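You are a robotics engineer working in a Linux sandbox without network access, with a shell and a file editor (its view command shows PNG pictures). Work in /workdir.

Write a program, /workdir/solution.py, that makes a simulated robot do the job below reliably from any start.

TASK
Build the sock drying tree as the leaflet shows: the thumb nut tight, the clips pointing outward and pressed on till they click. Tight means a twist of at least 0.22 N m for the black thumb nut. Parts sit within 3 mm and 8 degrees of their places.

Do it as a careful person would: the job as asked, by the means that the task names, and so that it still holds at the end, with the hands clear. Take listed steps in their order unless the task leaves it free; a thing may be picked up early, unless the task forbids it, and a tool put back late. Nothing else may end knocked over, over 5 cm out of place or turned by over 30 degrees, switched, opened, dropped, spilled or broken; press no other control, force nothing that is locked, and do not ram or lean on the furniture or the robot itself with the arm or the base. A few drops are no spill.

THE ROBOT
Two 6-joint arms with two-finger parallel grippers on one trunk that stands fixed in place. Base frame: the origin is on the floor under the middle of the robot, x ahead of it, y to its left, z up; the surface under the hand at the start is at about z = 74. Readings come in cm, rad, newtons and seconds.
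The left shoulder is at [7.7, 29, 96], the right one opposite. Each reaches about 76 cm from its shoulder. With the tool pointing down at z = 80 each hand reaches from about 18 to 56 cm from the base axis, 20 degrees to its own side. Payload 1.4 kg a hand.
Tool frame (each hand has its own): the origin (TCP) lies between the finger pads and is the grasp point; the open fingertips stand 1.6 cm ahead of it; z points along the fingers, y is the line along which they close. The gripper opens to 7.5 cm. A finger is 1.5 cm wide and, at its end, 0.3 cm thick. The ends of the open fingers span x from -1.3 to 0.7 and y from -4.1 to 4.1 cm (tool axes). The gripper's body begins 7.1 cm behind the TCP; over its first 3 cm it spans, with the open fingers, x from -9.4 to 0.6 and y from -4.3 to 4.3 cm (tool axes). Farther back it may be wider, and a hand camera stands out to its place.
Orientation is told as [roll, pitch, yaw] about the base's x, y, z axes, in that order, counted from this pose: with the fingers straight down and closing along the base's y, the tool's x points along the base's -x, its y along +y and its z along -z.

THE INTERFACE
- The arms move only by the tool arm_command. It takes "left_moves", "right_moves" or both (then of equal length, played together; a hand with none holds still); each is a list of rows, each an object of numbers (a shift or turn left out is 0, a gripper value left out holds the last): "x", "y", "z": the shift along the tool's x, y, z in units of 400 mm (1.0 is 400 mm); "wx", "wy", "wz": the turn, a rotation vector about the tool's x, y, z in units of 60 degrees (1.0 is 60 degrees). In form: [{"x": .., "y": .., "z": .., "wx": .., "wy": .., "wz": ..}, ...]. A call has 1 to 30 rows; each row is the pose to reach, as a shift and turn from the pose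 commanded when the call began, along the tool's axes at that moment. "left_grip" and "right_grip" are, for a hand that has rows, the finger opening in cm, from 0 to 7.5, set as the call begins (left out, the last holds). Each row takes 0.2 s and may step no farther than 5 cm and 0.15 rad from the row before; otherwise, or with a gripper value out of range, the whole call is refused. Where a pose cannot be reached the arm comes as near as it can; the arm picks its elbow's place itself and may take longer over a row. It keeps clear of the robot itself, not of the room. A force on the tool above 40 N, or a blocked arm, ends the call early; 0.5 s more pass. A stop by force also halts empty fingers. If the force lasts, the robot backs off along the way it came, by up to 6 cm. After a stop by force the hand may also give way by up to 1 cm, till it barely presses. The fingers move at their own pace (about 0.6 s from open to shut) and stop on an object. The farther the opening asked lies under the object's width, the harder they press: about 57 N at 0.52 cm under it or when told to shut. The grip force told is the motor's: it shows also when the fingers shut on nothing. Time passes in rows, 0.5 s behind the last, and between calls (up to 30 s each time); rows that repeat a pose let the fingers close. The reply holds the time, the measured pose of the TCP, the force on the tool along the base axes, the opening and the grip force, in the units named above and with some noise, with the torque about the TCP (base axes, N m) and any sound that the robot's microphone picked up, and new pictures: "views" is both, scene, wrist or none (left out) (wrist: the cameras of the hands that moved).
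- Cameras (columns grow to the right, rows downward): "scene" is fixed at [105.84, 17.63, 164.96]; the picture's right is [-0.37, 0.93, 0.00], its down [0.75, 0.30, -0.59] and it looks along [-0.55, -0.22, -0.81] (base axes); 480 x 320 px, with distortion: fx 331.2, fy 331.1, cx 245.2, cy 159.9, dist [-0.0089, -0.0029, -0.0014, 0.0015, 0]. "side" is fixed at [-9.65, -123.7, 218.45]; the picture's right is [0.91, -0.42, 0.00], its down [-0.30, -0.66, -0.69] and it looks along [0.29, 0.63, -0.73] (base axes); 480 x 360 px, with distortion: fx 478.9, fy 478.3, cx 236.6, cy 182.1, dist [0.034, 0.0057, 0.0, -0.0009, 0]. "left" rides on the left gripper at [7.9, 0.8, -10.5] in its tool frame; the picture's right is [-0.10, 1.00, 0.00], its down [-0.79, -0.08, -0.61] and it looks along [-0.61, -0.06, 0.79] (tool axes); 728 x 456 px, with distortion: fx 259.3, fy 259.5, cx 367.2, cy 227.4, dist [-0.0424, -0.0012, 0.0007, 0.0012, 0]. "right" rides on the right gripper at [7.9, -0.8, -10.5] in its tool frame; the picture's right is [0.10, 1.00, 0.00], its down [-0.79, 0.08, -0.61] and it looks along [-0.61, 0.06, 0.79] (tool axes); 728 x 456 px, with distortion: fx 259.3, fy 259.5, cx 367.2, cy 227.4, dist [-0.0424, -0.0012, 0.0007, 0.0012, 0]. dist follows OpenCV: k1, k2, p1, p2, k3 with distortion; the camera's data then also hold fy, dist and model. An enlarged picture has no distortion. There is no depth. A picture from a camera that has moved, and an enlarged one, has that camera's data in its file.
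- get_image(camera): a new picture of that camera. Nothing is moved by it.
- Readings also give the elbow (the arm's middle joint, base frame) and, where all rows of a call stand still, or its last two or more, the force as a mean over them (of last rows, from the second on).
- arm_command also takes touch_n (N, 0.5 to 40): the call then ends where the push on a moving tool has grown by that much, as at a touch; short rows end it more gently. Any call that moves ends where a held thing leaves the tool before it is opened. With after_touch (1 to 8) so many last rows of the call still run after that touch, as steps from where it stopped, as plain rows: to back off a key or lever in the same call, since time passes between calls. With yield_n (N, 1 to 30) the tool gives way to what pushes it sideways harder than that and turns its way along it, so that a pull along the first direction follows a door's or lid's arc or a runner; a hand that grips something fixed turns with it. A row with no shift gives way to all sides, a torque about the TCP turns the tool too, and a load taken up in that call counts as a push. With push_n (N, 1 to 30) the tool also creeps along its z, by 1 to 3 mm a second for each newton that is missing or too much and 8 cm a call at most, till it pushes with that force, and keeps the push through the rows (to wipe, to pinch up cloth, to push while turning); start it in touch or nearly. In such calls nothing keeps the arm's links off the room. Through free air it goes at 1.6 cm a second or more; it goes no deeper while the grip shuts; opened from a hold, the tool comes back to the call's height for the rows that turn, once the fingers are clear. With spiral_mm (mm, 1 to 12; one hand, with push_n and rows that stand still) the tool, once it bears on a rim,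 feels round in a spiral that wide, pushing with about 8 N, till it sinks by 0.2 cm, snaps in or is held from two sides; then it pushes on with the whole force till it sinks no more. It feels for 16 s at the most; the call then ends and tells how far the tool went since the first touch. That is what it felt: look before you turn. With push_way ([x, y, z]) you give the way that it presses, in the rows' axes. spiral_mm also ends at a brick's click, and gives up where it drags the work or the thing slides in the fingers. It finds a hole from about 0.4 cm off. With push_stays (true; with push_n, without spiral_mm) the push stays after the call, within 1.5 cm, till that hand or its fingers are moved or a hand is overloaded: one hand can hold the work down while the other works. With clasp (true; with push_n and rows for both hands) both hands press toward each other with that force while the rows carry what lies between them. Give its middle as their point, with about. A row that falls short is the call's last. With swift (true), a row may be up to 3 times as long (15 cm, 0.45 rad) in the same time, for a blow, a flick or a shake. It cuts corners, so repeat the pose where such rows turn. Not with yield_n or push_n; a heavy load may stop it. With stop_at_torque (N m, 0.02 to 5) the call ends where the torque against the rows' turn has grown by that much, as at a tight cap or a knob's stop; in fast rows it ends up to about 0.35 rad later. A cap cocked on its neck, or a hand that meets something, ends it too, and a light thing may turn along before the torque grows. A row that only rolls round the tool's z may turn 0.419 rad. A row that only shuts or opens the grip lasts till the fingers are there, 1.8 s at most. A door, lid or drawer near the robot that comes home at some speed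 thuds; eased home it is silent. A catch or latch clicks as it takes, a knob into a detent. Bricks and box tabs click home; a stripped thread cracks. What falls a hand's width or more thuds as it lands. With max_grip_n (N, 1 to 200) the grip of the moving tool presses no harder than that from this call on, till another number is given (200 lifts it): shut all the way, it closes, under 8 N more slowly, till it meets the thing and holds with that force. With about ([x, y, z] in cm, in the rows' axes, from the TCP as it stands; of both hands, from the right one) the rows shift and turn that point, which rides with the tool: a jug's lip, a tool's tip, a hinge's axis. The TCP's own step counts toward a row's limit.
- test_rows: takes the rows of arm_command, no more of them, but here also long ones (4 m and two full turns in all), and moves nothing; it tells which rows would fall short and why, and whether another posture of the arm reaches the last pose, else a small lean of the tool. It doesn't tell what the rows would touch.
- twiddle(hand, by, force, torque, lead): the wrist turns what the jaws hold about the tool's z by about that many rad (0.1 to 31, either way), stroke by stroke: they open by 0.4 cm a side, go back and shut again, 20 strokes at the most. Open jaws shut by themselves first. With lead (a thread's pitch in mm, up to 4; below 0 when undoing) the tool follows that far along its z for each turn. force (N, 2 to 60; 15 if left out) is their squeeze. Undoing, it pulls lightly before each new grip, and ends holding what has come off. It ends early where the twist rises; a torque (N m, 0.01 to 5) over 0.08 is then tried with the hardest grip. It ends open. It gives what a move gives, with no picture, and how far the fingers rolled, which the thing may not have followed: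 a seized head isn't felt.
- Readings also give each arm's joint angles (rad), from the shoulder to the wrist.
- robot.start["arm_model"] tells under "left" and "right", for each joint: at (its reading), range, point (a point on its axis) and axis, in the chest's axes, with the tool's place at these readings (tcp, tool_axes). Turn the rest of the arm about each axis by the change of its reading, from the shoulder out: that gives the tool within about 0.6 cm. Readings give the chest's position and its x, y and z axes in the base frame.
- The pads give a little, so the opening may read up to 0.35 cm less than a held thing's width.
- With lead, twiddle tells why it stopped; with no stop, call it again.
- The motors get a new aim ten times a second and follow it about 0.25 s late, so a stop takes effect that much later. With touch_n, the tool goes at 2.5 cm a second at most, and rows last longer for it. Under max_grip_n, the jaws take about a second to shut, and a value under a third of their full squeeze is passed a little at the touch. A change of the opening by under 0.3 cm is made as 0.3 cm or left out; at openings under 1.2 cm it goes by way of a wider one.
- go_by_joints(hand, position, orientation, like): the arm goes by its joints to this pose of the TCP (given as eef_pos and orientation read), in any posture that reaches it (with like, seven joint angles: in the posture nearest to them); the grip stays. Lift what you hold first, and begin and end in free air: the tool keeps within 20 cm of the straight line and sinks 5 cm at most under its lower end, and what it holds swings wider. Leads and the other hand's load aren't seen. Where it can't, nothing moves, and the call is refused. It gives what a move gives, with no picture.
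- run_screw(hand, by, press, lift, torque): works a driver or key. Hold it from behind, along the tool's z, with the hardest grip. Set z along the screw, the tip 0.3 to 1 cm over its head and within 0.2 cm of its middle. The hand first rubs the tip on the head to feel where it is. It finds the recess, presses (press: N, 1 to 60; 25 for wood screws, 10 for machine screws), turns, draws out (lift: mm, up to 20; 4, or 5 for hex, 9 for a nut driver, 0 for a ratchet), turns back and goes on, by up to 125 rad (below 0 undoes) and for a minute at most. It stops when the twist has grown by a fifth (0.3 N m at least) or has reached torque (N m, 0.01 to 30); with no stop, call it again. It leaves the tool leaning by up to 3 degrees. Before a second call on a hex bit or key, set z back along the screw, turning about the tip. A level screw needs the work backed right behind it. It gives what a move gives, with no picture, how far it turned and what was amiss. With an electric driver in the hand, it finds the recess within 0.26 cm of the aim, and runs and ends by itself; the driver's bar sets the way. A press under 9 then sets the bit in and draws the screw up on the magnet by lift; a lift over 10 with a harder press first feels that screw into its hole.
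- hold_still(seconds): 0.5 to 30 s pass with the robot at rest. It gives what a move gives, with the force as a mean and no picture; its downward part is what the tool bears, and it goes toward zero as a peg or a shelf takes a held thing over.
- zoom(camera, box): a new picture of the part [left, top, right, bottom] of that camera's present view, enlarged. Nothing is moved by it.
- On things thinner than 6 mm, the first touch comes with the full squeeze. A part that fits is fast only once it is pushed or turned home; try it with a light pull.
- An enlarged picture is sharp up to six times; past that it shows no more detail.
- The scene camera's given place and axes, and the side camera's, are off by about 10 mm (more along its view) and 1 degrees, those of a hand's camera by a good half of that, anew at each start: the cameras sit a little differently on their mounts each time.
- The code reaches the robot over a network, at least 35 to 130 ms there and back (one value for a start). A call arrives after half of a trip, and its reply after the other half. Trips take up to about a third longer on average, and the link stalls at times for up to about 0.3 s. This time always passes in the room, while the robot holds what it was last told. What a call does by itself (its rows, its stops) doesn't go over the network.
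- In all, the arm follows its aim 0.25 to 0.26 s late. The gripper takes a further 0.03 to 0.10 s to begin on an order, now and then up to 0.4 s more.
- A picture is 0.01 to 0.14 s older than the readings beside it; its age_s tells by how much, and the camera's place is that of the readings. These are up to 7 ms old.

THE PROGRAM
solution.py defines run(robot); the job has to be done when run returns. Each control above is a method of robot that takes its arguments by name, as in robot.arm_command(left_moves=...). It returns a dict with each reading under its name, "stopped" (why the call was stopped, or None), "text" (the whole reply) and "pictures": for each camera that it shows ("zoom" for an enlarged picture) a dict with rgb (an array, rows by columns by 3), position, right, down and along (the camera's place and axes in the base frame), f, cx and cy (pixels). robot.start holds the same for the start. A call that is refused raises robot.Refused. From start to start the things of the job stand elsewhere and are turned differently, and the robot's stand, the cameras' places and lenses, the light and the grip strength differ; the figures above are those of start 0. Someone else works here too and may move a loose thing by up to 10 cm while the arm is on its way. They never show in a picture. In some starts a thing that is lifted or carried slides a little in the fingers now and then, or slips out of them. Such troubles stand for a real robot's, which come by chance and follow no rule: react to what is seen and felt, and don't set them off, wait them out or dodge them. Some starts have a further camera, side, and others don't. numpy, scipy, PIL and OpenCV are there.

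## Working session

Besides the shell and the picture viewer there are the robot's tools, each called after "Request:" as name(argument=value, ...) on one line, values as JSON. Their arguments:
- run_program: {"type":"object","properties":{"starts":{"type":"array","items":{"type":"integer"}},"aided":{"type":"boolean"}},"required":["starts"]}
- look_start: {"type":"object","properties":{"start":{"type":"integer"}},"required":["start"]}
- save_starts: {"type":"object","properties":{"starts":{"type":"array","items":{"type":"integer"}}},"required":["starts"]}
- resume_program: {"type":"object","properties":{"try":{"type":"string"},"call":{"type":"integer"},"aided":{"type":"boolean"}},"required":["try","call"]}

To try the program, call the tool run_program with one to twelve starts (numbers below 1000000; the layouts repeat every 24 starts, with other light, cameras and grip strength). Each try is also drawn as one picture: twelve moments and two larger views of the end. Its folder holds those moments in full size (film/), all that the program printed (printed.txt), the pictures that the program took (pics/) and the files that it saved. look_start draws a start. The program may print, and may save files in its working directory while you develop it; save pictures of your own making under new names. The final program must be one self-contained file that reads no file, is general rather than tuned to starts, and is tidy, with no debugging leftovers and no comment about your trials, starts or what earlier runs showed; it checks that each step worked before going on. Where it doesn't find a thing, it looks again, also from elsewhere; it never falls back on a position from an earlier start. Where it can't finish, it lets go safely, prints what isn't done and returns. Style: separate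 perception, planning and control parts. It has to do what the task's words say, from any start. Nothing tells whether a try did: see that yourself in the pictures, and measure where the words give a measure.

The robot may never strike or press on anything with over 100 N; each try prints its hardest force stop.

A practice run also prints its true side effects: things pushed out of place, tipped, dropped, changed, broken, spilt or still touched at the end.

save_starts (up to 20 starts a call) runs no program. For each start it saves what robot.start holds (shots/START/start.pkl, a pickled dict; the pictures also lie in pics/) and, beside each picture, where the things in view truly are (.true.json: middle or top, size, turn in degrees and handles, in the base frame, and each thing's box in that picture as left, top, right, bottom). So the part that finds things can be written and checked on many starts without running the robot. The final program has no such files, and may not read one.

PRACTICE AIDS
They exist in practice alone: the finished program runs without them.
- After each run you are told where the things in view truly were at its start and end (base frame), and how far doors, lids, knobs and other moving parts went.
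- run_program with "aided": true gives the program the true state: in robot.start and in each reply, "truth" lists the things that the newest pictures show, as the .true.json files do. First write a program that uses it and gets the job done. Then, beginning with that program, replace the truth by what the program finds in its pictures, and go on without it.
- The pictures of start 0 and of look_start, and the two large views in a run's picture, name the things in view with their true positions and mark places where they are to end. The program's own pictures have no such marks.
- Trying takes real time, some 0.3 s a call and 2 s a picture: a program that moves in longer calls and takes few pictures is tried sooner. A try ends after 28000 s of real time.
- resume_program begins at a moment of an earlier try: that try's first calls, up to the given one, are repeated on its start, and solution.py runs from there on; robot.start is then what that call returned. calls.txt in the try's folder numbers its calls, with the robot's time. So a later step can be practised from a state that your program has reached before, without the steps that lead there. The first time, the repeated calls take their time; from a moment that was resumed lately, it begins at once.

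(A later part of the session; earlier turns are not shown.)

Request:
run_program(starts=[96,97,98,99,101,102,103,105,106,107,108,116])

```text
start 96: the program ran to its end; ended at 1732 s after 1007 calls; force stops 0; side effects: none; picture: runs/032_start96/film.png
truly, at the start (base frame, cm): drying tree stand middle [45.0, -7.0, 83.1], turned -90.0 degrees; drip collar middle [51.2, -53.8, 75.5], turned -176.0 degrees; yellow hub middle [39.9, 33.2, 76.1], turned -117.0 degrees; green arm middle [30.8, -4.1, 74.7], turned 66.0 degrees; green arm middle [41.1, 4.9, 74.7], turned 12.0 degrees; green arm middle [52.6, 18.7, 74.7], turned -106.0 degrees; green arm middle [67.5, 37.4, 74.7], turned -11.0 degrees; green arm middle [30.8, 13.9, 74.7], turned -54.0 degrees; green arm middle [63.2, 15.4, 74.7], turned 98.0 degrees; blue clamp collar middle [59.6, 29.8, 75.2], turned 164.0 degrees; orange sock clip middle [34.7, -23.9, 74.6], turned -8.0 degrees; orange sock clip middle [54.8, 8.5, 74.6], turned 67.0 degrees; orange sock clip middle [49.5, -24.5, 74.6], turned 10.0 degrees; orange sock clip middle [56.0, -18.6, 74.6], turned -17.0 degrees; orange sock clip middle [62.3, -43.8, 74.6], turned -9.0 degrees; orange sock clip middle [63.1, -15.4, 74.6], turned 75.0 degrees
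truly, at the end (base frame, cm): drying tree stand middle [35.9, -4.3, 83.1], turned -99.0 degrees; drip collar middle [35.9, -4.2, 77.3], turned -83.0 degrees; yellow hub middle [35.9, -4.2, 88.1], turned 140.0 degrees; green arm middle [41.7, -2.2, 87.3], turned 20.0 degrees; green arm middle [40.5, -8.4, 87.3], turned -43.0 degrees; green arm middle [31.2, -0.2, 87.3], turned 139.0 degrees; green arm middle [30.1, -6.3, 87.3], turned -161.0 degrees; green arm middle [34.8, -10.3, 87.3], turned -99.0 degrees; green arm middle [37.0, 1.8, 87.3], turned 79.0 degrees; blue clamp collar middle [35.9, -4.2, 89.2], turned 109.0 degrees; orange sock clip middle [45.2, -12.7, 87.7], turned -43.0 degrees; orange sock clip middle [33.8, -16.6, 87.7], turned -100.0 degrees; orange sock clip middle [26.4, 4.0, 87.7], turned 139.0 degrees; orange sock clip middle [24.0, -8.4, 87.7], turned -161.0 degrees; orange sock clip middle [38.2, 8.1, 87.7], turned 80.0 degrees; orange sock clip middle [47.7, -0.1, 87.7], turned 19.0 degrees
The sock drying tree is built.

start 97: the program ran to its end; ended at 1796 s after 994 calls; force stops 0; side effects: none; picture: runs/032_start97/film.png
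truly, at the start (base frame, cm): drying tree stand middle [43.7, -12.9, 83.1], turned 180.0 degrees; drip collar middle [54.6, -48.6, 75.5], turned -83.0 degrees; yellow hub middle [33.4, 31.2, 76.1], turned -84.0 degrees; green arm middle [45.2, 39.3, 74.7], turned 83.0 degrees; green arm middle [43.0, 2.0, 74.7], turned -68.0 degrees; green arm middle [71.4, 32.0, 74.7], turned -70.0 degrees; green arm middle [36.2, 12.7, 74.7], turned 27.0 degrees; green arm middle [56.5, -7.3, 74.7], turned -94.0 degrees; green arm middle [51.9, 23.7, 74.7], turned -102.0 degrees; blue clamp collar middle [52.1, 5.8, 75.2], turned 151.0 degrees; orange sock clip middle [27.0, -14.3, 74.6], turned 68.0 degrees; orange sock clip middle [53.1, -30.2, 74.6], turned 103.0 degrees; orange sock clip middle [28.1, -39.1, 74.6], turned 170.0 degrees; orange sock clip middle [60.4, -25.4, 74.6], turned 51.0 degrees; orange sock clip middle [41.0, -56.3, 74.6], turned 1.0 degrees; orange sock clip middle [31.1, -28.4, 74.6], turned -3.0 degrees
truly, at the end (base frame, cm): drying tree stand middle [36.5, -2.6, 83.1], turned 180.0 degrees; drip collar middle [36.5, -2.7, 77.3], turned -42.0 degrees; yellow hub middle [36.5, -2.6, 88.1], turned -122.0 degrees; green arm middle [39.8, 2.7, 87.3], turned 58.0 degrees; green arm middle [39.5, -8.0, 87.3], turned -61.0 degrees; green arm middle [30.4, -2.4, 87.3], turned 178.0 degrees; green arm middle [42.7, -2.8, 87.3], turned -3.0 degrees; green arm middle [33.3, -7.8, 87.3], turned -122.0 degrees; green arm middle [33.6, 2.8, 87.3], turned 119.0 degrees; blue clamp collar middle [36.6, -2.6, 89.2], turned 131.0 degrees; orange sock clip middle [30.5, 8.4, 87.7], turned 119.0 degrees; orange sock clip middle [29.9, -13.2, 87.7], turned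 -122.0 degrees; orange sock clip middle [24.0, -2.1, 87.7], turned 178.0 degrees; orange sock clip middle [43.2, 8.1, 87.7], turned 58.0 degrees; orange sock clip middle [49.0, -3.1, 87.7], turned -3.0 degrees; orange sock clip middle [42.5, -13.6, 87.7], turned -61.0 degrees
Trying again: the arm is not as it was seen.
The sock drying tree is built.

start 98: the program ran to its end; ended at 1839 s after 1030 calls; force stops 0; side effects: none; picture: runs/032_start98/film.png
truly, at the start (base frame, cm): drying tree stand middle [40.2, -13.6, 83.1], turned 72.0 degrees; drip collar middle [47.9, -61.7, 75.5], turned -93.0 degrees; yellow hub middle [33.1, 31.6, 76.1], turned -132.0 degrees; green arm middle [36.6, 17.3, 74.7], turned 24.0 degrees; green arm middle [36.8, 4.0, 74.7], turned -67.0 degrees; green arm middle [27.0, 9.9, 74.7], turned 90.0 degrees; green arm middle [46.0, 23.8, 74.7], turned 91.0 degrees; green arm middle [47.7, 8.2, 74.7], turned 45.0 degrees; green arm middle [56.0, 26.1, 74.7], turned 84.0 degrees; blue clamp collar middle [55.9, -19.7, 75.2], turned -102.0 degrees; orange sock clip middle [23.8, -3.1, 74.6], turned -95.0 degrees; orange sock clip middle [57.1, -40.1, 74.6], turned -168.0 degrees; orange sock clip middle [38.6, -28.2, 74.6], turned -12.0 degrees; orange sock clip middle [23.6, -21.2, 74.6], turned -61.0 degrees; orange sock clip middle [31.0, -31.3, 74.6], turned 65.0 degrees; orange sock clip middle [25.3, -37.7, 74.6], turned 162.0 degrees
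truly, at the end (base frame, cm): drying tree stand middle [35.6, -2.5, 83.1], turned 76.0 degrees; drip collar middle [35.5, -2.5, 77.3], turned 14.0 degrees; yellow hub middle [35.6, -2.5, 88.1], turned 133.0 degrees; green arm middle [33.9, -8.4, 87.3], turned -106.0 degrees; green arm middle [39.8, -7.0, 87.3], turned -47.0 degrees; green arm middle [37.4, 3.4, 87.3], turned 73.0 degrees; green arm middle [31.4, 2.1, 87.3], turned 132.0 degrees; green arm middle [41.6, -1.2, 87.3], turned 13.0 degrees; green arm middle [29.6, -3.8, 87.3], turned -168.0 degrees; blue clamp collar middle [35.6, -2.6, 89.2], turned -75.0 degrees; orange sock clip middle [39.3, 9.5, 87.7], turned 73.0 degrees; orange sock clip middle [32.1, -14.5, 87.7], turned -106.0 degrees; orange sock clip middle [27.2, 6.9, 87.7], turned 132.0 degrees; orange sock clip middle [47.8, 0.2, 87.7], turned 12.0 degrees; orange sock clip middle [44.1, -11.7, 87.7], turned -47.0 degrees; orange sock clip middle [23.3, -5.2, 87.7], turned -168.0 degrees
Trying again: no clip is to be seen.
The sock drying tree is built.

start 99: the program ran to its end; ended at 2049 s after 1104 calls; force stops 0; side effects: none; picture: runs/032_start99/film.png
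truly, at the start (base frame, cm): drying tree stand middle [36.0, -6.5, 83.1], turned -102.0 degrees; drip collar middle [24.2, -47.2, 75.5], turned -178.0 degrees; yellow hub middle [26.0, 38.3, 76.1], turned -41.0 degrees; green arm middle [20.5, -3.0, 74.7], turned -44.0 degrees; green arm middle [25.9, 15.4, 74.7], turned 71.0 degrees; green arm middle [51.8, 7.7, 74.7], turned -85.0 degrees; green arm middle [43.4, 21.8, 74.7], turned -114.0 degrees; green arm middle [49.8, 27.5, 74.7], turned -89.0 degrees; green arm middle [58.5, 32.5, 74.7], turned -110.0 degrees; blue clamp collar middle [43.0, 33.5, 75.2], turned 99.0 degrees; orange sock clip middle [18.9, 6.8, 74.6], turned 50.0 degrees; orange sock clip middle [32.2, 10.9, 74.6], turned 81.0 degrees; orange sock clip middle [33.4, -31.0, 74.6], turned -14.0 degrees; orange sock clip middle [37.8, 8.6, 74.6], turned 154.0 degrees; orange sock clip middle [38.6, -22.9, 74.6], turned -76.0 degrees; orange sock clip middle [57.0, -35.7, 74.6], turned -179.0 degrees
truly, at the end (base frame, cm): drying tree stand middle [34.9, -1.5, 83.1], turned -102.0 degrees; drip collar middle [35.0, -1.6, 77.3], turned -165.0 degrees; yellow hub middle [34.9, -1.5, 88.1], turned 137.0 degrees; green arm middle [36.4, 4.5, 87.3], turned 77.0 degrees; green arm middle [40.8, 0.4, 87.3], turned 17.0 degrees; green arm middle [39.4, -5.6, 87.3], turned -42.0 degrees; green arm middle [30.4, 2.7, 87.3], turned 137.0 degrees; green arm middle [33.6, -7.5, 87.3], turned -102.0 degrees; green arm middle [29.0, -3.2, 87.3], turned -164.0 degrees; blue clamp collar middle [34.9, -1.5, 89.2], turned 55.0 degrees; orange sock clip middle [37.8, 10.7, 87.7], turned 77.0 degrees; orange sock clip middle [44.2, -9.9, 87.7], turned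 -42.0 degrees; orange sock clip middle [25.7, 7.0, 87.7], turned 138.0 degrees; orange sock clip middle [46.9, 2.3, 87.7], turned 17.0 degrees; orange sock clip middle [22.9, -4.9, 87.7], turned -164.0 degrees; orange sock clip middle [32.2, -13.7, 87.7], turned -102.0 degrees
Trying again: the drip collar slipped out of the right hand.
Trying again: the drip collar slipped out of the right hand.
Trying again: the arm is not as it was seen.
Trying again: the clip slipped out of the right hand.
Trying again: the clip doesn't go all the way down.
The sock drying tree is built.

start 101: the program ran to its end; ended at 2249 s after 1089 calls; force stops 0; side effects: none; picture: runs/032_start101/film.png
truly, at the start (base frame, cm): drying tree stand middle [50.0, -17.0, 83.1], turned -90.0 degrees; drip collar middle [56.6, -62.4, 75.5], turned -5.0 degrees; yellow hub middle [39.1, 9.6, 76.1], turned -128.0 degrees; green arm middle [36.3, -24.8, 74.7], turned -101.0 degrees; green arm middle [33.4, -7.3, 74.7], turned -69.0 degrees; green arm middle [65.9, 15.8, 74.7], turned 19.0 degrees; green arm middle [53.3, 3.0, 74.7], turned -102.0 degrees; green arm middle [62.7, -2.1, 74.7], turned 50.0 degrees; green arm middle [63.5, -23.3, 74.7], turned -87.0 degrees; blue clamp collar middle [53.8, 13.9, 75.2], turned -173.0 degrees; orange sock clip middle [43.9, -31.9, 74.6], turned 100.0 degrees; orange sock clip middle [55.8, -32.2, 74.6], turned -157.0 degrees; orange sock clip middle [46.4, -51.1, 74.6], turned -14.0 degrees; orange sock clip middle [66.8, -38.9, 74.6], turned -91.0 degrees; orange sock clip middle [34.5, -40.3, 74.6], turned 101.0 degrees; orange sock clip middle [48.0, -43.2, 74.6], turned 91.0 degrees
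truly, at the end (base frame, cm): drying tree stand middle [35.2, -2.6, 83.1], turned -89.0 degrees; drip collar middle [35.2, -2.6, 77.3], turned 26.0 degrees; yellow hub middle [35.2, -2.5, 88.1], turned -149.0 degrees; green arm middle [40.5, 0.7, 87.3], turned 32.0 degrees; green arm middle [40.6, -5.5, 87.3], turned -28.0 degrees; green arm middle [30.0, -5.7, 87.3], turned -148.0 degrees; green arm middle [35.3, -8.7, 87.3], turned -89.0 degrees; green arm middle [35.2, 3.6, 87.3], turned 90.0 degrees; green arm middle [29.9, 0.5, 87.3], turned 150.0 degrees; blue clamp collar middle [35.2, -2.5, 89.2], turned 158.0 degrees; orange sock clip middle [43.9, -31.9, 74.6], turned 100.0 degrees; orange sock clip middle [55.8, -32.2, 74.6], turned -157.0 degrees; orange sock clip middle [46.4, -51.1, 74.6], turned -14.0 degrees; orange sock clip middle [66.8, -38.9, 74.6], turned -91.0 degrees; orange sock clip middle [34.5, -40.3, 74.6], turned 101.0 degrees; orange sock clip middle [48.0, -43.2, 74.6], turned 91.0 degrees
Trying again: the drip collar doesn't go all the way down.
Trying again: the drip collar doesn't go all the way down.
Trying again: the drip collar doesn't go all the way down.
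Trying again: the drip collar doesn't go all the way down.
Trying again: the drip collar doesn't go all the way down.
Trying again: the drip collar doesn't go all the way down.
Trying again: the drip collar doesn't go all the way down.
Trying again: the drip collar doesn't go all the way down.
Trying again: neither hand can take the thumb nut.
Trying again: neither hand can take the thumb nut.
Trying again: neither hand can take the thumb nut.
Trying again: neither hand can take the thumb nut.
Trying again: neither hand can take the thumb nut.

start 102: the program ran to its end; ended at 1792 s after 1021 calls; force stops 0; side effects: none; picture: runs/032_start102/film.png
truly, at the start (base frame, cm): drying tree stand middle [33.9, 10.4, 83.1], turned -87.0 degrees; drip collar middle [41.7, -35.1, 75.5], turned -108.0 degrees; yellow hub middle [28.9, 43.7, 76.1], turned 65.0 degrees; green arm middle [46.3, 45.7, 74.7], turned 2.0 degrees; green arm middle [22.8, 26.5, 74.7], turned -111.0 degrees; green arm middle [34.6, 31.8, 74.7], turned -178.0 degrees; green arm middle [44.5, 39.4, 74.7], turned -20.0 degrees; green arm middle [60.9, 35.5, 74.7], turned 88.0 degrees; green arm middle [54.7, 18.6, 74.7], turned 102.0 degrees; blue clamp collar middle [55.0, 30.9, 75.2], turned -90.0 degrees; orange sock clip middle [39.3, -19.1, 74.6], turned -96.0 degrees; orange sock clip middle [64.8, -24.8, 74.6], turned 16.0 degrees; orange sock clip middle [30.4, -17.4, 74.6], turned -33.0 degrees; orange sock clip middle [55.4, -23.2, 74.6], turned -141.0 degrees; orange sock clip middle [49.9, -3.0, 74.6], turned -120.0 degrees; orange sock clip middle [49.9, 8.6, 74.6], turned -163.0 degrees
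truly, at the end (base frame, cm): drying tree stand middle [35.0, -2.4, 83.1], turned -91.0 degrees; drip collar middle [34.9, -2.5, 77.3], turned 32.0 degrees; yellow hub middle [34.9, -2.4, 88.1], turned -30.0 degrees; green arm middle [40.3, -5.4, 87.3], turned -29.0 degrees; green arm middle [29.6, -5.4, 87.3], turned -151.0 degrees; green arm middle [29.7, 0.7, 87.3], turned 149.0 degrees; green arm middle [34.9, -8.6, 87.3], turned -90.0 degrees; green arm middle [40.3, 0.7, 87.3], turned 30.0 degrees; green arm middle [35.0, 3.7, 87.3], turned 90.0 degrees; blue clamp collar middle [35.0, -2.4, 89.2], turned -136.0 degrees; orange sock clip middle [24.2, 4.0, 87.7], turned 149.0 degrees; orange sock clip middle [45.8, 3.9, 87.7], turned 30.0 degrees; orange sock clip middle [45.9, -8.6, 87.7], turned -30.0 degrees; orange sock clip middle [34.9, -15.0, 87.7], turned -90.0 degrees; orange sock clip middle [24.0, -8.5, 87.7], turned -151.0 degrees; orange sock clip middle [35.1, 10.1, 87.7], turned 89.0 degrees
The sock drying tree is built.

start 103: the program ran to its end; ended at 1765 s after 980 calls; force stops 0; side effects: none; picture: runs/032_start103/film.png
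truly, at the start (base frame, cm): drying tree stand middle [50.0, -2.0, 83.1], turned -90.0 degrees; drip collar middle [58.0, -35.3, 75.5], turned -67.0 degrees; yellow hub middle [37.7, 43.6, 76.1], turned -55.0 degrees; green arm middle [36.3, 16.2, 74.7], turned 138.0 degrees; green arm middle [61.0, 22.8, 74.7], turned -62.0 degrees; green arm middle [44.4, 18.5, 74.7], turned 81.0 degrees; green arm middle [38.1, 4.0, 74.7], turned 104.0 degrees; green arm middle [57.8, 12.2, 74.7], turned 141.0 degrees; green arm middle [56.4, 44.0, 74.7], turned 179.0 degrees; blue clamp collar middle [55.6, 32.9, 75.2], turned 118.0 degrees; orange sock clip middle [40.3, -29.5, 74.6], turned -51.0 degrees; orange sock clip middle [45.7, -15.3, 74.6], turned 99.0 degrees; orange sock clip middle [35.9, -10.9, 74.6], turned 149.0 degrees; orange sock clip middle [43.9, -36.5, 74.6], turned 154.0 degrees; orange sock clip middle [70.4, -24.7, 74.6], turned 47.0 degrees; orange sock clip middle [36.8, -17.2, 74.6], turned -148.0 degrees
truly, at the end (base frame, cm): drying tree stand middle [36.6, -3.7, 83.1], turned -108.0 degrees; drip collar middle [36.6, -3.6, 77.3], turned 9.0 degrees; yellow hub middle [36.6, -3.6, 88.1], turned -171.0 degrees; green arm middle [32.7, 1.1, 87.3], turned 129.0 degrees; green arm middle [34.4, -9.4, 87.3], turned -110.0 degrees; green arm middle [40.5, -8.4, 87.3], turned -50.0 degrees; green arm middle [42.6, -2.6, 87.3], turned 9.0 degrees; green arm middle [30.5, -4.7, 87.3], turned -169.0 degrees; green arm middle [38.9, 2.1, 87.3], turned 67.0 degrees; blue clamp collar middle [36.5, -3.6, 89.2], turned 67.0 degrees; orange sock clip middle [28.7, 6.1, 87.7], turned 130.0 degrees; orange sock clip middle [44.6, -13.3, 87.7], turned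 -50.0 degrees; orange sock clip middle [48.9, -1.6, 87.7], turned 9.0 degrees; orange sock clip middle [32.2, -15.4, 87.7], turned -110.0 degrees; orange sock clip middle [41.4, 8.0, 87.7], turned 67.0 degrees; orange sock clip middle [24.2, -5.9, 87.7], turned -169.0 degrees
The sock drying tree is built.

start 105: the program ran to its end; ended at 2062 s after 1110 calls; force stops 0; side effects: none; picture: runs/032_start105/film.png
truly, at the start (base frame, cm): drying tree stand middle [42.7, -8.5, 83.1], turned 87.0 degrees; drip collar middle [52.3, -52.4, 75.5], turned 113.0 degrees; yellow hub middle [30.5, 22.3, 76.1], turned 122.0 degrees; green arm middle [24.8, 5.3, 74.7], turned 9.0 degrees; green arm middle [28.6, -7.2, 74.7], turned -58.0 degrees; green arm middle [37.2, 6.5, 74.7], turned 99.0 degrees; green arm middle [41.9, 6.2, 74.7], turned -93.0 degrees; green arm middle [56.0, 6.1, 74.7], turned 170.0 degrees; green arm middle [57.4, 14.4, 74.7], turned -130.0 degrees; blue clamp collar middle [56.1, 26.5, 75.2], turned 67.0 degrees; orange sock clip middle [45.9, -32.7, 74.6], turned 76.0 degrees; orange sock clip middle [33.6, -42.9, 74.6], turned 115.0 degrees; orange sock clip middle [42.4, -21.9, 74.6], turned -100.0 degrees; orange sock clip middle [60.8, -40.8, 74.6], turned -8.0 degrees; orange sock clip middle [21.8, -43.3, 74.6], turned -69.0 degrees; orange sock clip middle [54.5, -22.1, 74.6], turned 137.0 degrees
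truly, at the end (base frame, cm): drying tree stand middle [36.2, -1.9, 83.1], turned 79.0 degrees; drip collar middle [36.2, -1.9, 77.3], turned -146.0 degrees; yellow hub middle [36.2, -1.9, 88.1], turned 81.0 degrees; green arm middle [30.4, -4.2, 87.3], turned -158.0 degrees; green arm middle [40.9, -5.9, 87.3], turned -40.0 degrees; green arm middle [37.2, 4.2, 87.3], turned 81.0 degrees; green arm middle [35.2, -8.1, 87.3], turned -98.0 degrees; green arm middle [31.3, 1.9, 87.3], turned 143.0 degrees; green arm middle [41.9, 0.3, 87.3], turned 20.0 degrees; blue clamp collar middle [36.1, -1.9, 89.2], turned 21.0 degrees; orange sock clip middle [45.8, -10.0, 87.7], turned -40.0 degrees; orange sock clip middle [24.5, -6.6, 87.7], turned -158.0 degrees; orange sock clip middle [26.2, 5.7, 87.7], turned 143.0 degrees; orange sock clip middle [47.9, 2.5, 87.7], turned 20.0 degrees; orange sock clip middle [21.8, -43.3, 74.6], turned -69.0 degrees; orange sock clip middle [34.3, -14.4, 87.7], turned -98.0 degrees
Trying again: the arm is not as it was seen.
Trying again: the arm slipped out of the right hand.
Trying again: the arm slipped out of the left hand.
Trying again: the arm is not as it was seen.
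Trying again: the clip is not as it was seen.
Trying again: the right hand has met something.
Trying again: the clip is not as it was seen.
Trying again: neither hand can take the clip.
Trying again: neither hand can take the clip.
Trying again: neither hand can take the clip.
Trying again: neither hand can take the clip.
Trying again: neither hand can take the clip.
Trying again: neither hand can take the clip.

start 106: the program ran to its end; ended at 1714 s after 979 calls; force stops 0; side effects: none; picture: runs/032_start106/film.png
truly, at the start (base frame, cm): drying tree stand middle [29.4, -16.8, 83.1], turned -91.0 degrees; drip collar middle [48.7, -66.0, 75.5], turned 151.0 degrees; yellow hub middle [38.6, 24.8, 76.1], turned -161.0 degrees; green arm middle [28.5, -0.9, 74.7], turned 63.0 degrees; green arm middle [51.4, 16.6, 74.7], turned 63.0 degrees; green arm middle [37.8, 9.7, 74.7], turned -163.0 degrees; green arm middle [55.3, -21.2, 74.7], turned -127.0 degrees; green arm middle [38.3, -0.5, 74.7], turned 61.0 degrees; green arm middle [56.6, -10.3, 74.7], turned 118.0 degrees; blue clamp collar middle [43.0, -14.9, 75.2], turned -2.0 degrees; orange sock clip middle [31.2, -47.4, 74.6], turned -102.0 degrees; orange sock clip middle [65.0, -49.7, 74.6], turned 43.0 degrees; orange sock clip middle [27.4, -61.5, 74.6], turned -129.0 degrees; orange sock clip middle [41.7, -26.4, 74.6], turned 123.0 degrees; orange sock clip middle [39.3, -36.7, 74.6], turned -132.0 degrees; orange sock clip middle [47.2, -26.4, 74.6], turned -84.0 degrees
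truly, at the end (base frame, cm): drying tree stand middle [35.0, -3.2, 83.1], turned -88.0 degrees; drip collar middle [35.0, -3.2, 77.3], turned -137.0 degrees; yellow hub middle [35.0, -3.2, 88.1], turned 151.0 degrees; green arm middle [35.0, 2.9, 87.3], turned 89.0 degrees; green arm middle [35.1, -9.3, 87.3], turned -89.0 degrees; green arm middle [29.6, -0.1, 87.3], turned 149.0 degrees; green arm middle [29.7, -6.4, 87.3], turned -149.0 degrees; green arm middle [40.3, 0.0, 87.3], turned 31.0 degrees; green arm middle [40.4, -6.2, 87.3], turned -29.0 degrees; blue clamp collar middle [34.9, -3.2, 89.2], turned 58.0 degrees; orange sock clip middle [24.1, 3.2, 87.7], turned 149.0 degrees; orange sock clip middle [45.7, 3.3, 87.7], turned 31.0 degrees; orange sock clip middle [46.0, -9.3, 87.7], turned -29.0 degrees; orange sock clip middle [35.2, -15.7, 87.7], turned -89.0 degrees; orange sock clip middle [24.2, -9.6, 87.7], turned -149.0 degrees; orange sock clip middle [35.1, 9.3, 87.7], turned 89.0 degrees
The sock drying tree is built.

start 107: the program ran to its end; ended at 1880 s after 1013 calls; force stops 0; side effects: none; picture: runs/032_start107/film.png
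truly, at the start (base frame, cm): drying tree stand middle [52.7, -1.9, 83.1], turned 77.0 degrees; drip collar middle [48.7, -42.1, 75.5], turned -119.0 degrees; yellow hub middle [29.1, 39.3, 76.1], turned 160.0 degrees; green arm middle [46.7, 19.3, 74.7], turned -106.0 degrees; green arm middle [44.2, 39.3, 74.7], turned -86.0 degrees; green arm middle [34.4, -6.5, 74.7], turned -167.0 degrees; green arm middle [33.6, 0.6, 74.7], turned -1.0 degrees; green arm middle [47.2, 10.6, 74.7], turned -179.0 degrees; green arm middle [57.1, 41.6, 74.7], turned -160.0 degrees; blue clamp collar middle [55.3, 27.0, 75.2], turned 150.0 degrees; orange sock clip middle [54.6, -25.0, 74.6], turned 92.0 degrees; orange sock clip middle [40.4, -27.2, 74.6], turned -84.0 degrees; orange sock clip middle [26.6, -14.5, 74.6], turned -104.0 degrees; orange sock clip middle [51.4, -18.2, 74.6], turned 1.0 degrees; orange sock clip middle [34.8, -16.3, 74.6], turned 47.0 degrees; orange sock clip middle [71.7, -31.3, 74.6], turned 146.0 degrees
truly, at the end (base frame, cm): drying tree stand middle [35.4, -3.1, 83.1], turned 73.0 degrees; drip collar middle [35.4, -3.1, 77.3], turned -125.0 degrees; yellow hub middle [35.4, -3.1, 88.1], turned 69.0 degrees; green arm middle [33.2, -8.9, 87.3], turned -110.0 degrees; green arm middle [29.2, -4.1, 87.3], turned -171.0 degrees; green arm middle [37.6, 2.7, 87.3], turned 69.0 degrees; green arm middle [39.3, -7.8, 87.3], turned -50.0 degrees; green arm middle [31.4, 1.6, 87.3], turned 131.0 degrees; green arm middle [41.5, -2.0, 87.3], turned 10.0 degrees; blue clamp collar middle [35.4, -3.0, 89.2], turned 100.0 degrees; orange sock clip middle [47.8, -1.0, 87.7], turned 9.0 degrees; orange sock clip middle [31.1, -14.9, 87.7], turned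 -110.0 degrees; orange sock clip middle [39.9, 8.6, 87.7], turned 69.0 degrees; orange sock clip middle [27.2, 6.5, 87.7], turned 131.0 degrees; orange sock clip middle [43.4, -12.7, 87.7], turned -50.0 degrees; orange sock clip middle [22.9, -5.1, 87.7], turned -171.0 degrees
The sock drying tree is built.

start 108: the program ran to its end; ended at 2041 s after 1048 calls; force stops 0; side effects: none; picture: runs/032_start108/film.png
truly, at the start (base frame, cm): drying tree stand middle [52.3, -28.8, 83.1], turned -21.0 degrees; drip collar middle [45.6, -61.0, 75.5], turned -162.0 degrees; yellow hub middle [35.2, 21.3, 76.1], turned -177.0 degrees; green arm middle [25.2, 12.5, 74.7], turned -99.0 degrees; green arm middle [43.2, 7.4, 74.7], turned -86.0 degrees; green arm middle [33.0, 1.9, 74.7], turned -101.0 degrees; green arm middle [54.7, -4.2, 74.7], turned 12.0 degrees; green arm middle [57.3, 23.0, 74.7], turned 53.0 degrees; green arm middle [49.5, -12.8, 74.7], turned 165.0 degrees; blue clamp collar middle [56.0, 8.5, 75.2], turned 101.0 degrees; orange sock clip middle [37.4, -30.8, 74.6], turned -107.0 degrees; orange sock clip middle [38.5, -6.4, 74.6], turned 52.0 degrees; orange sock clip middle [38.8, -44.5, 74.6], turned 171.0 degrees; orange sock clip middle [28.1, -31.5, 74.6], turned 54.0 degrees; orange sock clip middle [35.3, -14.7, 74.6], turned -127.0 degrees; orange sock clip middle [45.2, -47.4, 74.6], turned 67.0 degrees
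truly, at the end (base frame, cm): drying tree stand middle [36.1, -3.3, 83.1], turned -27.0 degrees; drip collar middle [36.2, -3.3, 77.3], turned -115.0 degrees; yellow hub middle [36.1, -3.2, 88.1], turned 153.0 degrees; green arm middle [30.7, -0.3, 87.3], turned 151.0 degrees; green arm middle [36.4, -9.4, 87.3], turned -87.0 degrees; green arm middle [41.6, -6.0, 87.3], turned -27.0 degrees; green arm middle [41.3, 0.1, 87.3], turned 33.0 degrees; green arm middle [35.9, 2.9, 87.3], turned 92.0 degrees; green arm middle [30.9, -6.6, 87.3], turned -147.0 degrees; blue clamp collar middle [36.1, -3.2, 89.2], turned 87.0 degrees; orange sock clip middle [46.7, 3.6, 87.7], turned 33.0 degrees; orange sock clip middle [25.1, 2.7, 87.7], turned 152.0 degrees; orange sock clip middle [25.6, -10.0, 87.7], turned -147.0 degrees; orange sock clip middle [35.6, 9.3, 87.7], turned 92.0 degrees; orange sock clip middle [36.8, -15.8, 87.7], turned -87.0 degrees; orange sock clip middle [47.3, -8.9, 87.7], turned -27.0 degrees
The sock drying tree is built.

start 116: the program ran to its end; ended at 2001 s after 1083 calls; force stops 0; side effects: none; picture: runs/032_start116/film.png
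truly, at the start (base frame, cm): drying tree stand middle [53.6, -6.5, 83.1], turned -7.0 degrees; drip collar middle [56.3, -32.9, 75.5], turned 87.0 degrees; yellow hub middle [39.2, 34.0, 76.1], turned -110.0 degrees; green arm middle [58.5, 9.1, 74.7], turned 123.0 degrees; green arm middle [33.9, 14.2, 74.7], turned 46.0 degrees; green arm middle [43.2, 15.8, 74.7], turned -114.0 degrees; green arm middle [39.7, 3.4, 74.7], turned 73.0 degrees; green arm middle [53.8, 28.1, 74.7], turned -137.0 degrees; green arm middle [71.8, 22.6, 74.7], turned 137.0 degrees; blue clamp collar middle [52.7, 38.0, 75.2], turned 6.0 degrees; orange sock clip middle [34.6, -43.8, 74.6], turned -12.0 degrees; orange sock clip middle [39.7, -31.8, 74.6], turned 26.0 degrees; orange sock clip middle [36.7, -15.0, 74.6], turned 27.0 degrees; orange sock clip middle [37.7, -24.4, 74.6], turned -59.0 degrees; orange sock clip middle [74.5, -33.7, 74.6], turned 140.0 degrees; orange sock clip middle [51.7, -20.8, 74.6], turned 109.0 degrees
truly, at the end (base frame, cm): drying tree stand middle [36.1, -3.3, 83.1], turned -18.0 degrees; drip collar middle [36.2, -3.3, 77.3], turned 99.0 degrees; yellow hub middle [36.1, -3.3, 88.1], turned 158.0 degrees; green arm middle [30.4, -1.0, 87.3], turned 158.0 degrees; green arm middle [41.8, -5.6, 87.3], turned -22.0 degrees; green arm middle [37.1, -9.3, 87.3], turned -81.0 degrees; green arm middle [40.9, 0.5, 87.3], turned 39.0 degrees; green arm middle [35.3, 2.8, 87.3], turned 98.0 degrees; green arm middle [31.4, -7.2, 87.3], turned -140.0 degrees; blue clamp collar middle [36.1, -3.3, 89.2], turned -61.0 degrees; orange sock clip middle [47.7, -8.0, 87.7], turned -23.0 degrees; orange sock clip middle [34.3, 9.1, 87.7], turned 98.0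 degrees; orange sock clip middle [24.5, 1.4, 87.7], turned 158.0 degrees; orange sock clip middle [38.1, -15.6, 87.7], turned -81.0 degrees; orange sock clip middle [45.9, 4.5, 87.7], turned 38.0 degrees; orange sock clip middle [26.5, -11.3, 87.7], turned -140.0 degrees
Trying again: the clip is not as it was seen.
Trying again: the clip doesn't go all the way down.
The sock drying tree is built.
```

```bash
cd /workdir; grep -n "##" runs/032_start101/dbg/log.txt | awk -F: '{print $2 $3}' | grep -n "drip\|TROUBLE\|stuck" | cut -c1-170 | head -40; L=runs/032_start101/dbg/log.txt; n=$(grep "TROUBLE" $L | head -1 | awk '{print $1}'); awk -v n=$n '$1>=n-24 && $1<=n' $L | cut -c1-200
```

```text
23: 113 ## thing drip collar [ 56.47 -63.63  74.01] yaw -0.0 tilt 0.1 2 
50: 178 ## grasp drip collar right [ 56.27 -63.76  74.71] cost 5.079 pitch 5.0 skew 0.0
52: 191 ## mount drip collar right [35.26 -3.67 75.8 ] 104.635
63: 233 ## TROUBLE the drip collar doesn't go all the way down ['build', 'advance', 'mount', 'lower_home']
65: 235 ## put down drip collar [ 48.  -18.   74.7] 140.0
67: 243 ## grasp drip collar right [ 48.2  -17.93  74.7 ] cost 1.894 pitch 5.0 skew 0.0
69: 252 ## mount drip collar right [35.05 -3.25 75.86] 89.635
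80: 291 ## TROUBLE the drip collar doesn't go all the way down ['build', 'advance', 'mount', 'lower_home']
82: 293 ## put down drip collar [ 48.  -18.   74.7] 140.0
84: 301 ## grasp drip collar right [ 48.2  -18.07  74.7 ] cost 2.001 pitch 5.0 skew 0.0
86: 311 ## mount drip collar right [35.14 -3.02 75.8 ] -120.365
97: 349 ## TROUBLE the drip collar doesn't go all the way down ['build', 'advance', 'mount', 'lower_home']
99: 351 ## put down drip collar [ 48.  -18.   74.7] 140.0
101: 360 ## grasp drip collar right [ 48.   -17.89  74.7 ] cost 2.593 pitch 5.0 skew 0.0
103: 369 ## mount drip collar right [35.27 -2.83 75.74] -150.364
114: 407 ## TROUBLE the drip collar doesn't go all the way down ['build', 'advance', 'mount', 'lower_home']
116: 409 ## put down drip collar [ 48.  -18.   74.7] 140.0
118: 418 ## grasp drip collar right [ 47.98 -18.06  74.7 ] cost 2.649 pitch 5.0 skew 0.0
120: 426 ## mount drip collar right [35.31 -2.8  75.82] 134.637
131: 468 ## TROUBLE the drip collar doesn't go all the way down ['build', 'advance', 'mount', 'lower_home']
133: 470 ## put down drip collar [ 48.  -18.   74.7] 140.0
135: 478 ## grasp drip collar right [ 48.05 -17.9   74.7 ] cost 3.487 pitch 5.0 skew 0.0
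137: 488 ## mount drip collar right [35.23 -2.8  75.84] -165.364
148: 527 ## TROUBLE the drip collar doesn't go all the way down ['build', 'advance', 'mount', 'lower_home']
150: 529 ## put down drip collar [ 48.  -18.   74.7] 140.0
152: 537 ## grasp drip collar right [ 48.13 -17.81  74.7 ] cost 3.535 pitch 5.0 skew 0.0
154: 545 ## mount drip collar right [35.33 -2.78 75.85] -105.364
165: 587 ## TROUBLE the drip collar doesn't go all the way down ['build', 'advance', 'mount', 'lower_home']
167: 589 ## put down drip collar [ 48.  -18.   74.7] 140.0
169: 597 ## grasp drip collar right [ 47.99 -18.03  74.7 ] cost 4.345 pitch 5.0 skew 0.0
171: 606 ## mount drip collar right [35.36 -2.66 75.79] 74.636
182: 645 ## TROUBLE the drip collar doesn't go all the way down ['build', 'advance', 'mount', 'lower_home']
184: 647 ## put down drip collar [ 48.  -18.   74.7] 140.0
186: 655 ## grasp drip collar right [ 48.19 -18.12  74.7 ] cost 4.41 pitch 5.0 skew 0.0
188: 663 ## mount drip collar right [35.33 -2.61 75.77] 29.637
196: 697 ## confirm drip collar seen [-0.09  0.82  2.35] [-0.49  0.62 -0.01]
204: 730 ## stuck 6.2 0.121 [-0.05  0.1   0.  ]
207: 737 ## stuck 6.2 0.113 [-0.04  0.09  0.  ]
293:1069 ## TROUBLE neither hand can take the thumb nut ['build', 'advance', 'rescue']
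296:1074 ## TROUBLE neither hand can take the thumb nut ['build', 'advance', 'rescue']
 209 fit 134 held drip collar OK seen 69.2 out 0.92 det 0.95 col 1.00 at [35.   -3.49 90.41] yaw 104.5 tilt 0.2 d [ 0.13 -0.32  0.11] [-0.28 -0.09 -0.21]
 209 ## offset [-0.02  0.01 14.53] [0.22 0.17 0.03]
 210 ease r [31.08 -7.76 91.45] miss [-0.4  1.2 -0.5 -0.4 -4.8 -1.3] F [ 0.8 -0.3 -0.9] T [-0.02  0.    0.05] w 0.26
 211 fit 135 stand OK seen 19.0 out 1.00 det 0.95 col 0.85 at [35.02 -3.31 74.15] yaw -0.3 tilt 0.3 d [0.28 1.05 0.73] [ 0.09 -0.14  0.07]
 212 fit 136 held drip collar OK seen 69.2 out 0.92 det 0.93 col 1.00 at [35.03 -3.55 89.06] yaw 104.5 tilt 0.2 d [ 0.09 -0.36  0.04] [-0.32 -0.04 -0.22]
 212 ## offset [-0.13 -0.02 13.18] [0.18 0.2  0.09]
 213 move r [31.01 -7.59 89.36] miss [ 2.1 -6.   1.5 -0.5 -2.5  9.3] F [-0.3 -0.3 -0.7] T [-0.03  0.03  0.03] w 0.26
 214 ease r [31.18 -7.64 88.98] miss [-0.4 -5.4  1.6 -7.9 -3.   1.9] F [ 0.3  0.4 -0.2] T [-0.07  0.01  0.03] w 0.26
 214 settle [-2.03 -0.55 -1.67] [-0.21  0.61  0.11]
 215 ease r [30.98 -7.76 88.83] miss [-3.1  3.1 -1.3  3.4  3.7 -5.4] F [-0.3 -0.8  0.4] T [-0.03 -0.02  0.  ] w 0.26
 215 settle [0.62 0.55 0.63] [-0.06 -0.37 -0.14]
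 216 fit 137 stand OK seen 22.2 out 1.00 det 0.87 col 0.85 at [35.03 -3.24 74.23] yaw -0.4 tilt 0.6 d [0.51 1.59 1.46] [ 0.43 -0.07 -0.01]
 217 fit 138 held drip collar OK seen 66.8 out 0.91 det 0.92 col 1.00 at [34.89 -3.53 86.37] yaw 104.6 tilt 0.4 d [ 0.14 -0.34  0.13] [-0.24 -0.16 -0.21]
 217 ## offset [-0.07  0.11 10.48] [0.44 0.15 0.22]
 218 ease r [31.04 -7.61 87.51] miss [ 2.1 -2.7  3.4 -7.  -2.1  0.7] F [ 0.9  0.5 -0.7] T [-0.02  0.04  0.04] w 0.26
 219 fit 139 stand OK seen 22.2 out 0.98 det 0.87 col 0.88 at [35.   -3.35 74.15] yaw -0.4 tilt 0.3 d [0.34 0.5  0.56] [ 0.15 -0.06 -0.01]
 220 fit 140 held drip collar OK seen 64.8 out 0.93 det 0.94 col 1.00 at [35.   -3.35 85.19] yaw 104.6 tilt 0.8 d [ 0.19 -0.3   0.61] [ 0.09 -0.47 -0.21]
 220 ## offset [ 0.08 -0.05  9.3 ] [-0.64 -0.21  0.15]
 221 move r [31.02 -7.44 79.18] miss [ 2.6 -3.5  1.6 -2.3  2.8  3.1] F [ 0.8  0.2 -0.6] T [-0.01  0.03  0.  ] w 0.26
 222 ease r [31.09 -7.45 78.59] miss [ 1.9 -8.6 -6.4  8.1  4.7 -1.5] F [0.9 0.2 3.2] T [-0.04  0.03  0.  ] w 0.26
 223 fit 141 stand OK seen 36.0 out 0.94 det 0.66 col 0.90 at [35.08 -3.12 74.16] yaw -0.3 tilt 0.5 d [1.11 2.83 0.68] [ 0.31 -0.17  0.11]
 224 fit 142 held drip collar OK seen 60.0 out 0.94 det 0.88 col 1.00 at [34.94 -3.38 76.18] yaw 104.6 tilt 0.4 d [ 0.11 -0.29  0.19] [-0.22 -0.14 -0.19]
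 224 ## offset [-0.02  0.04  0.29] [0.42 0.09 0.17]
 225 ease r [30.96 -7.59 78.5 ] miss [ 0.5 -8.1 -3.5 12.3  1.9 -4.1] F [-1.2 -1.6  4.9] T [-0.04  0.02 -0.05] w 0.26
 226 fit 143 stand OK seen 36.6 out 0.96 det 0.66 col 0.87 at [34.92 -3.28 74.07] yaw -0.3 tilt 0.4 d [-0.48  0.62 -0.17] [0.1  0.11 0.05]
 227 fit 144 held drip collar OK seen 60.4 out 0.95 det 0.93 col 1.00 at [34.95 -3.34 76.19] yaw 104.7 tilt 0.3 d [ 0.09 -0.3   0.31] [-0.25 -0.23 -0.18]
 227 ## offset [0.02 0.02 0.31] [0.02 0.02 0.28]
 228 ease r [31.02 -7.6  78.52] miss [ 0.5 -7.  -8.3 18.  -0.8 -3.7] F [0.6 0.3 3.2] T [-0.08 -0.11 -0.02] w 0.26
 229 fit 145 stand OK seen 36.4 out 0.93 det 0.66 col 0.87 at [35.   -3.29 74.08] yaw -0.4 tilt 0.4 d [ 0.23  0.47 -0.01] [ 0.07  0.01 -0.01]
 230 fit 146 held drip collar OK seen 60.6 out 0.94 det 0.84 col 1.00 at [34.94 -3.35 76.2 ] yaw 104.8 tilt 0.2 d [ 0.04 -0.3   0.25] [-0.23 -0.33 -0.12]
 230 ## offset [0.01 0.05 0.31] [0.1  0.11 0.33]
 231 ease r [31.02 -7.7  78.48] miss [-0.7 -8.4 -3.8 13.6 -1.9 -5.1] F [-1.5  0.8  6.9] T [-0.07 -0.01 -0.01] w 0.26
 232 fit 147 stand OK seen 36.4 out 0.68 det 0.57 col 0.87 at [34.99 -3.33 74.04] yaw -0.4 tilt 0.3 d [ 0.1   0.05 -0.36] [-0.06 -0.01 -0.01]
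 233 fit 148 held drip collar OK seen 60.0 out 0.91 det 0.88 col 1.00 at [34.96 -3.4  76.23] yaw 104.8 tilt 0.3 d [ 0.15 -0.26  0.54] [-0.15 -0.44 -0.17]
 233 ## offset [-0.05  0.04  0.35] [-0.04  0.02  0.3 ]
 233 ## TROUBLE the drip collar doesn't go all the way down ['build', 'advance', 'mount', 'lower_home']
 233 ## checkpoint 233 sim 361 real 531
```

```bash
cd /workdir && L=runs/032_start105/dbg/log.txt; n=$(grep "met something" $L | head -1 | awk '{print $1}'); awk -v n=$n '$1>=n-10 && $1<=n+3' $L | cut -c1-200; grep "TROUBLE\|## grasp clip" $L | cut -c1-150; grep "## thing thumb\|## leaflet\|## edges" runs/032_start101/dbg/log.txt
```

```text
1090 move r [26.27  3.76 92.65] miss [-1.5  7.4 -6.6  5.5  0.5 -1.2] F [-0.4  0.  -1.5] T [ 0.03 -0.01  0.  ] w 2.02
1091 fit 403 arm OK seen 23.3 out 0.99 det 0.99 col 0.97 at [34.04 -2.4  86.97] yaw 140.2 tilt 0.6 d [0.85 0.52 0.53] [ 0.25 -0.15  0.29]
1092 fit 404 clip OK seen 26.5 out 0.99 det 0.99 col 0.97 at [27.44  3.01 87.47] yaw 139.9 tilt 0.9 d [-0.16  0.02  0.25] [ 0.28 -0.7  -0.27]
1092 ## confirm clip seen [0.15 0.09 0.19] [-0.62  0.34 -0.27]
1092 ## checkpoint 1092 sim 2032 real 4335
1092 ## grasp clip right [ 18.67 -44.43  74.59] cost 8.67 pitch 45.0 skew 0.0
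1094 move r [ 19.24 -46.29  79.47] miss [ 1.9 -7.6  2.3 -1.3 -1.6 -4.9] F [-0.2  0.   0. ] T [0.02 0.01 0.03] w 3.02
1095 glance 405 []
1096 fit 406 clip OK seen 24.2 out 0.90 det 0.88 col 0.99 at [ 17.79 -42.46  73.92] yaw -71.6 tilt 0.2 d [-2.22 -0.26 -0.77] [0.01 0.16 0.11]
1097 fit 407 fallen clip OK seen 18.8 out 0.99 det 0.99 col 0.98 at [ 17.93 -42.44  75.01] yaw 120.2 tilt 176.9 d [-0.47  1.75 14.41] [  55.94 -170.18   14.01]
1098 move r [ 19.29 -46.32  77.09] miss [  2.9 -15.4  -0.7   8.    1.6   2.3] F [-0.1  2.4  2.8] T [-0.11 -0.07  0.05] w 3.02
1099 ease r [ 19.32 -46.47  77.18] miss [ -0.3 -24.1 -15.4  47.    1.7   2.8] F [ 1.1 -2.4  8. ] T [-0.9  -0.14  0.06] w 3.02
1099 settle [ -1.56   2.32 -13.59] [-0.47 -0.36  0.17]
1099 ## TROUBLE the right hand has met something ['build', 'advance', 'take', 'close_on', 'settle']
1099 ## checkpoint 1099 sim 2052 real 4351
1100 move r [ 19.22 -46.27  78.07] miss [ 1.4  5.1  3.8 -2.1 -1.   1.2] F [ 0.6 -0.3 -0.4] T [-0.02 -0.01  0.  ] w 3.02
1100 ## checkpoint 1100 sim 2054 real 4352
1100 ## grasp clip right [ 18.58 -44.44  74.59] cost 10.169 pitch 45.0 skew 0.0
1101 move r [ 19.06 -46.14  79.22] miss [-0.1  3.8  2.  -2.8 -0.9 -2.8] F [ 0.9 -0.3 -1.5] T [-0.03 -0.01  0.  ] w 3.02
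1102 glance 408 []
 149 ## TROUBLE the arm is not as it was seen ['build', 'set_up_stand', 'take', 'approach']
 297 ## TROUBLE the arm slipped out of the right hand ['build', 'advance', 'mount', 'travel', 'travel', 'follow', '_send']
 482 ## TROUBLE the arm slipped out of the left hand ['build', 'advance', 'mount', 'travel', 'travel', 'follow', '_send']
 492 ## TROUBLE the arm is not as it was seen ['build', 'advance', 'take', 'approach']
 854 ## grasp clip right [ 43.35 -35.42  74.61] cost 0.913 pitch 5.0 skew 0.0
 893 ## grasp clip right [ 57.73 -44.26  74.6 ] cost 0.977 pitch 15.0 skew 0.0
 951 ## grasp clip right [ 30.6  -44.83  74.6 ] cost 1.782 pitch 5.0 skew 0.0
 987 ## grasp clip right [ 52.58 -25.18  74.6 ] cost 2.002 pitch 5.0 skew 0.0
 991 ## TROUBLE the clip is not as it was seen ['build', 'advance', 'take', 'approach']
 997 ## grasp clip right [ 53.1  -24.73  74.44] cost -1.828 pitch 5.0 skew 0.0
1015 ## grasp clip right [ 54.01 -27.03  74.6 ] cost 1.917 pitch 5.0 skew 0.0
1053 ## grasp clip right [ 40.55 -24.12  74.59] cost 2.389 pitch 5.0 skew 0.0
1092 ## grasp clip right [ 18.67 -44.43  74.59] cost 8.67 pitch 45.0 skew 0.0
1099 ## TROUBLE the right hand has met something ['build', 'advance', 'take', 'close_on', 'settle']
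1100 ## grasp clip right [ 18.58 -44.44  74.59] cost 10.169 pitch 45.0 skew 0.0
1104 ## TROUBLE the clip is not as it was seen ['build', 'advance', 'take', 'approach']
1105 ## TROUBLE neither hand can take the clip ['build', 'rescue']
1106 ## TROUBLE neither hand can take the clip ['build', 'rescue']
1107 ## TROUBLE neither hand can take the clip ['build', 'rescue']
1108 ## TROUBLE neither hand can take the clip ['build', 'rescue']
1109 ## TROUBLE neither hand can take the clip ['build', 'rescue']
1110 ## TROUBLE neither hand can take the clip ['build', 'rescue']
 113 ## thing thumb nut [ 75.5  -40.38  74.01] yaw 0.1 tilt 0.0 2 
 113 ## leaflet (array([ 74.95, -14.75,  74.  ]), 6)
 113 ## edges [  1.     0.02 -28.    -0.02   1.    74.     0.02  -1.    45.  ]
1089 ## thing thumb nut [ 75.31 -39.53  74.  ] yaw 0.1 tilt 0.1 12 
1089 ## leaflet (array([ 74.95, -14.75,  74.  ]), 6)
1089 ## edges [  1.     0.02 -28.    -0.02   1.    74.     0.02  -1.    45.  ]
```

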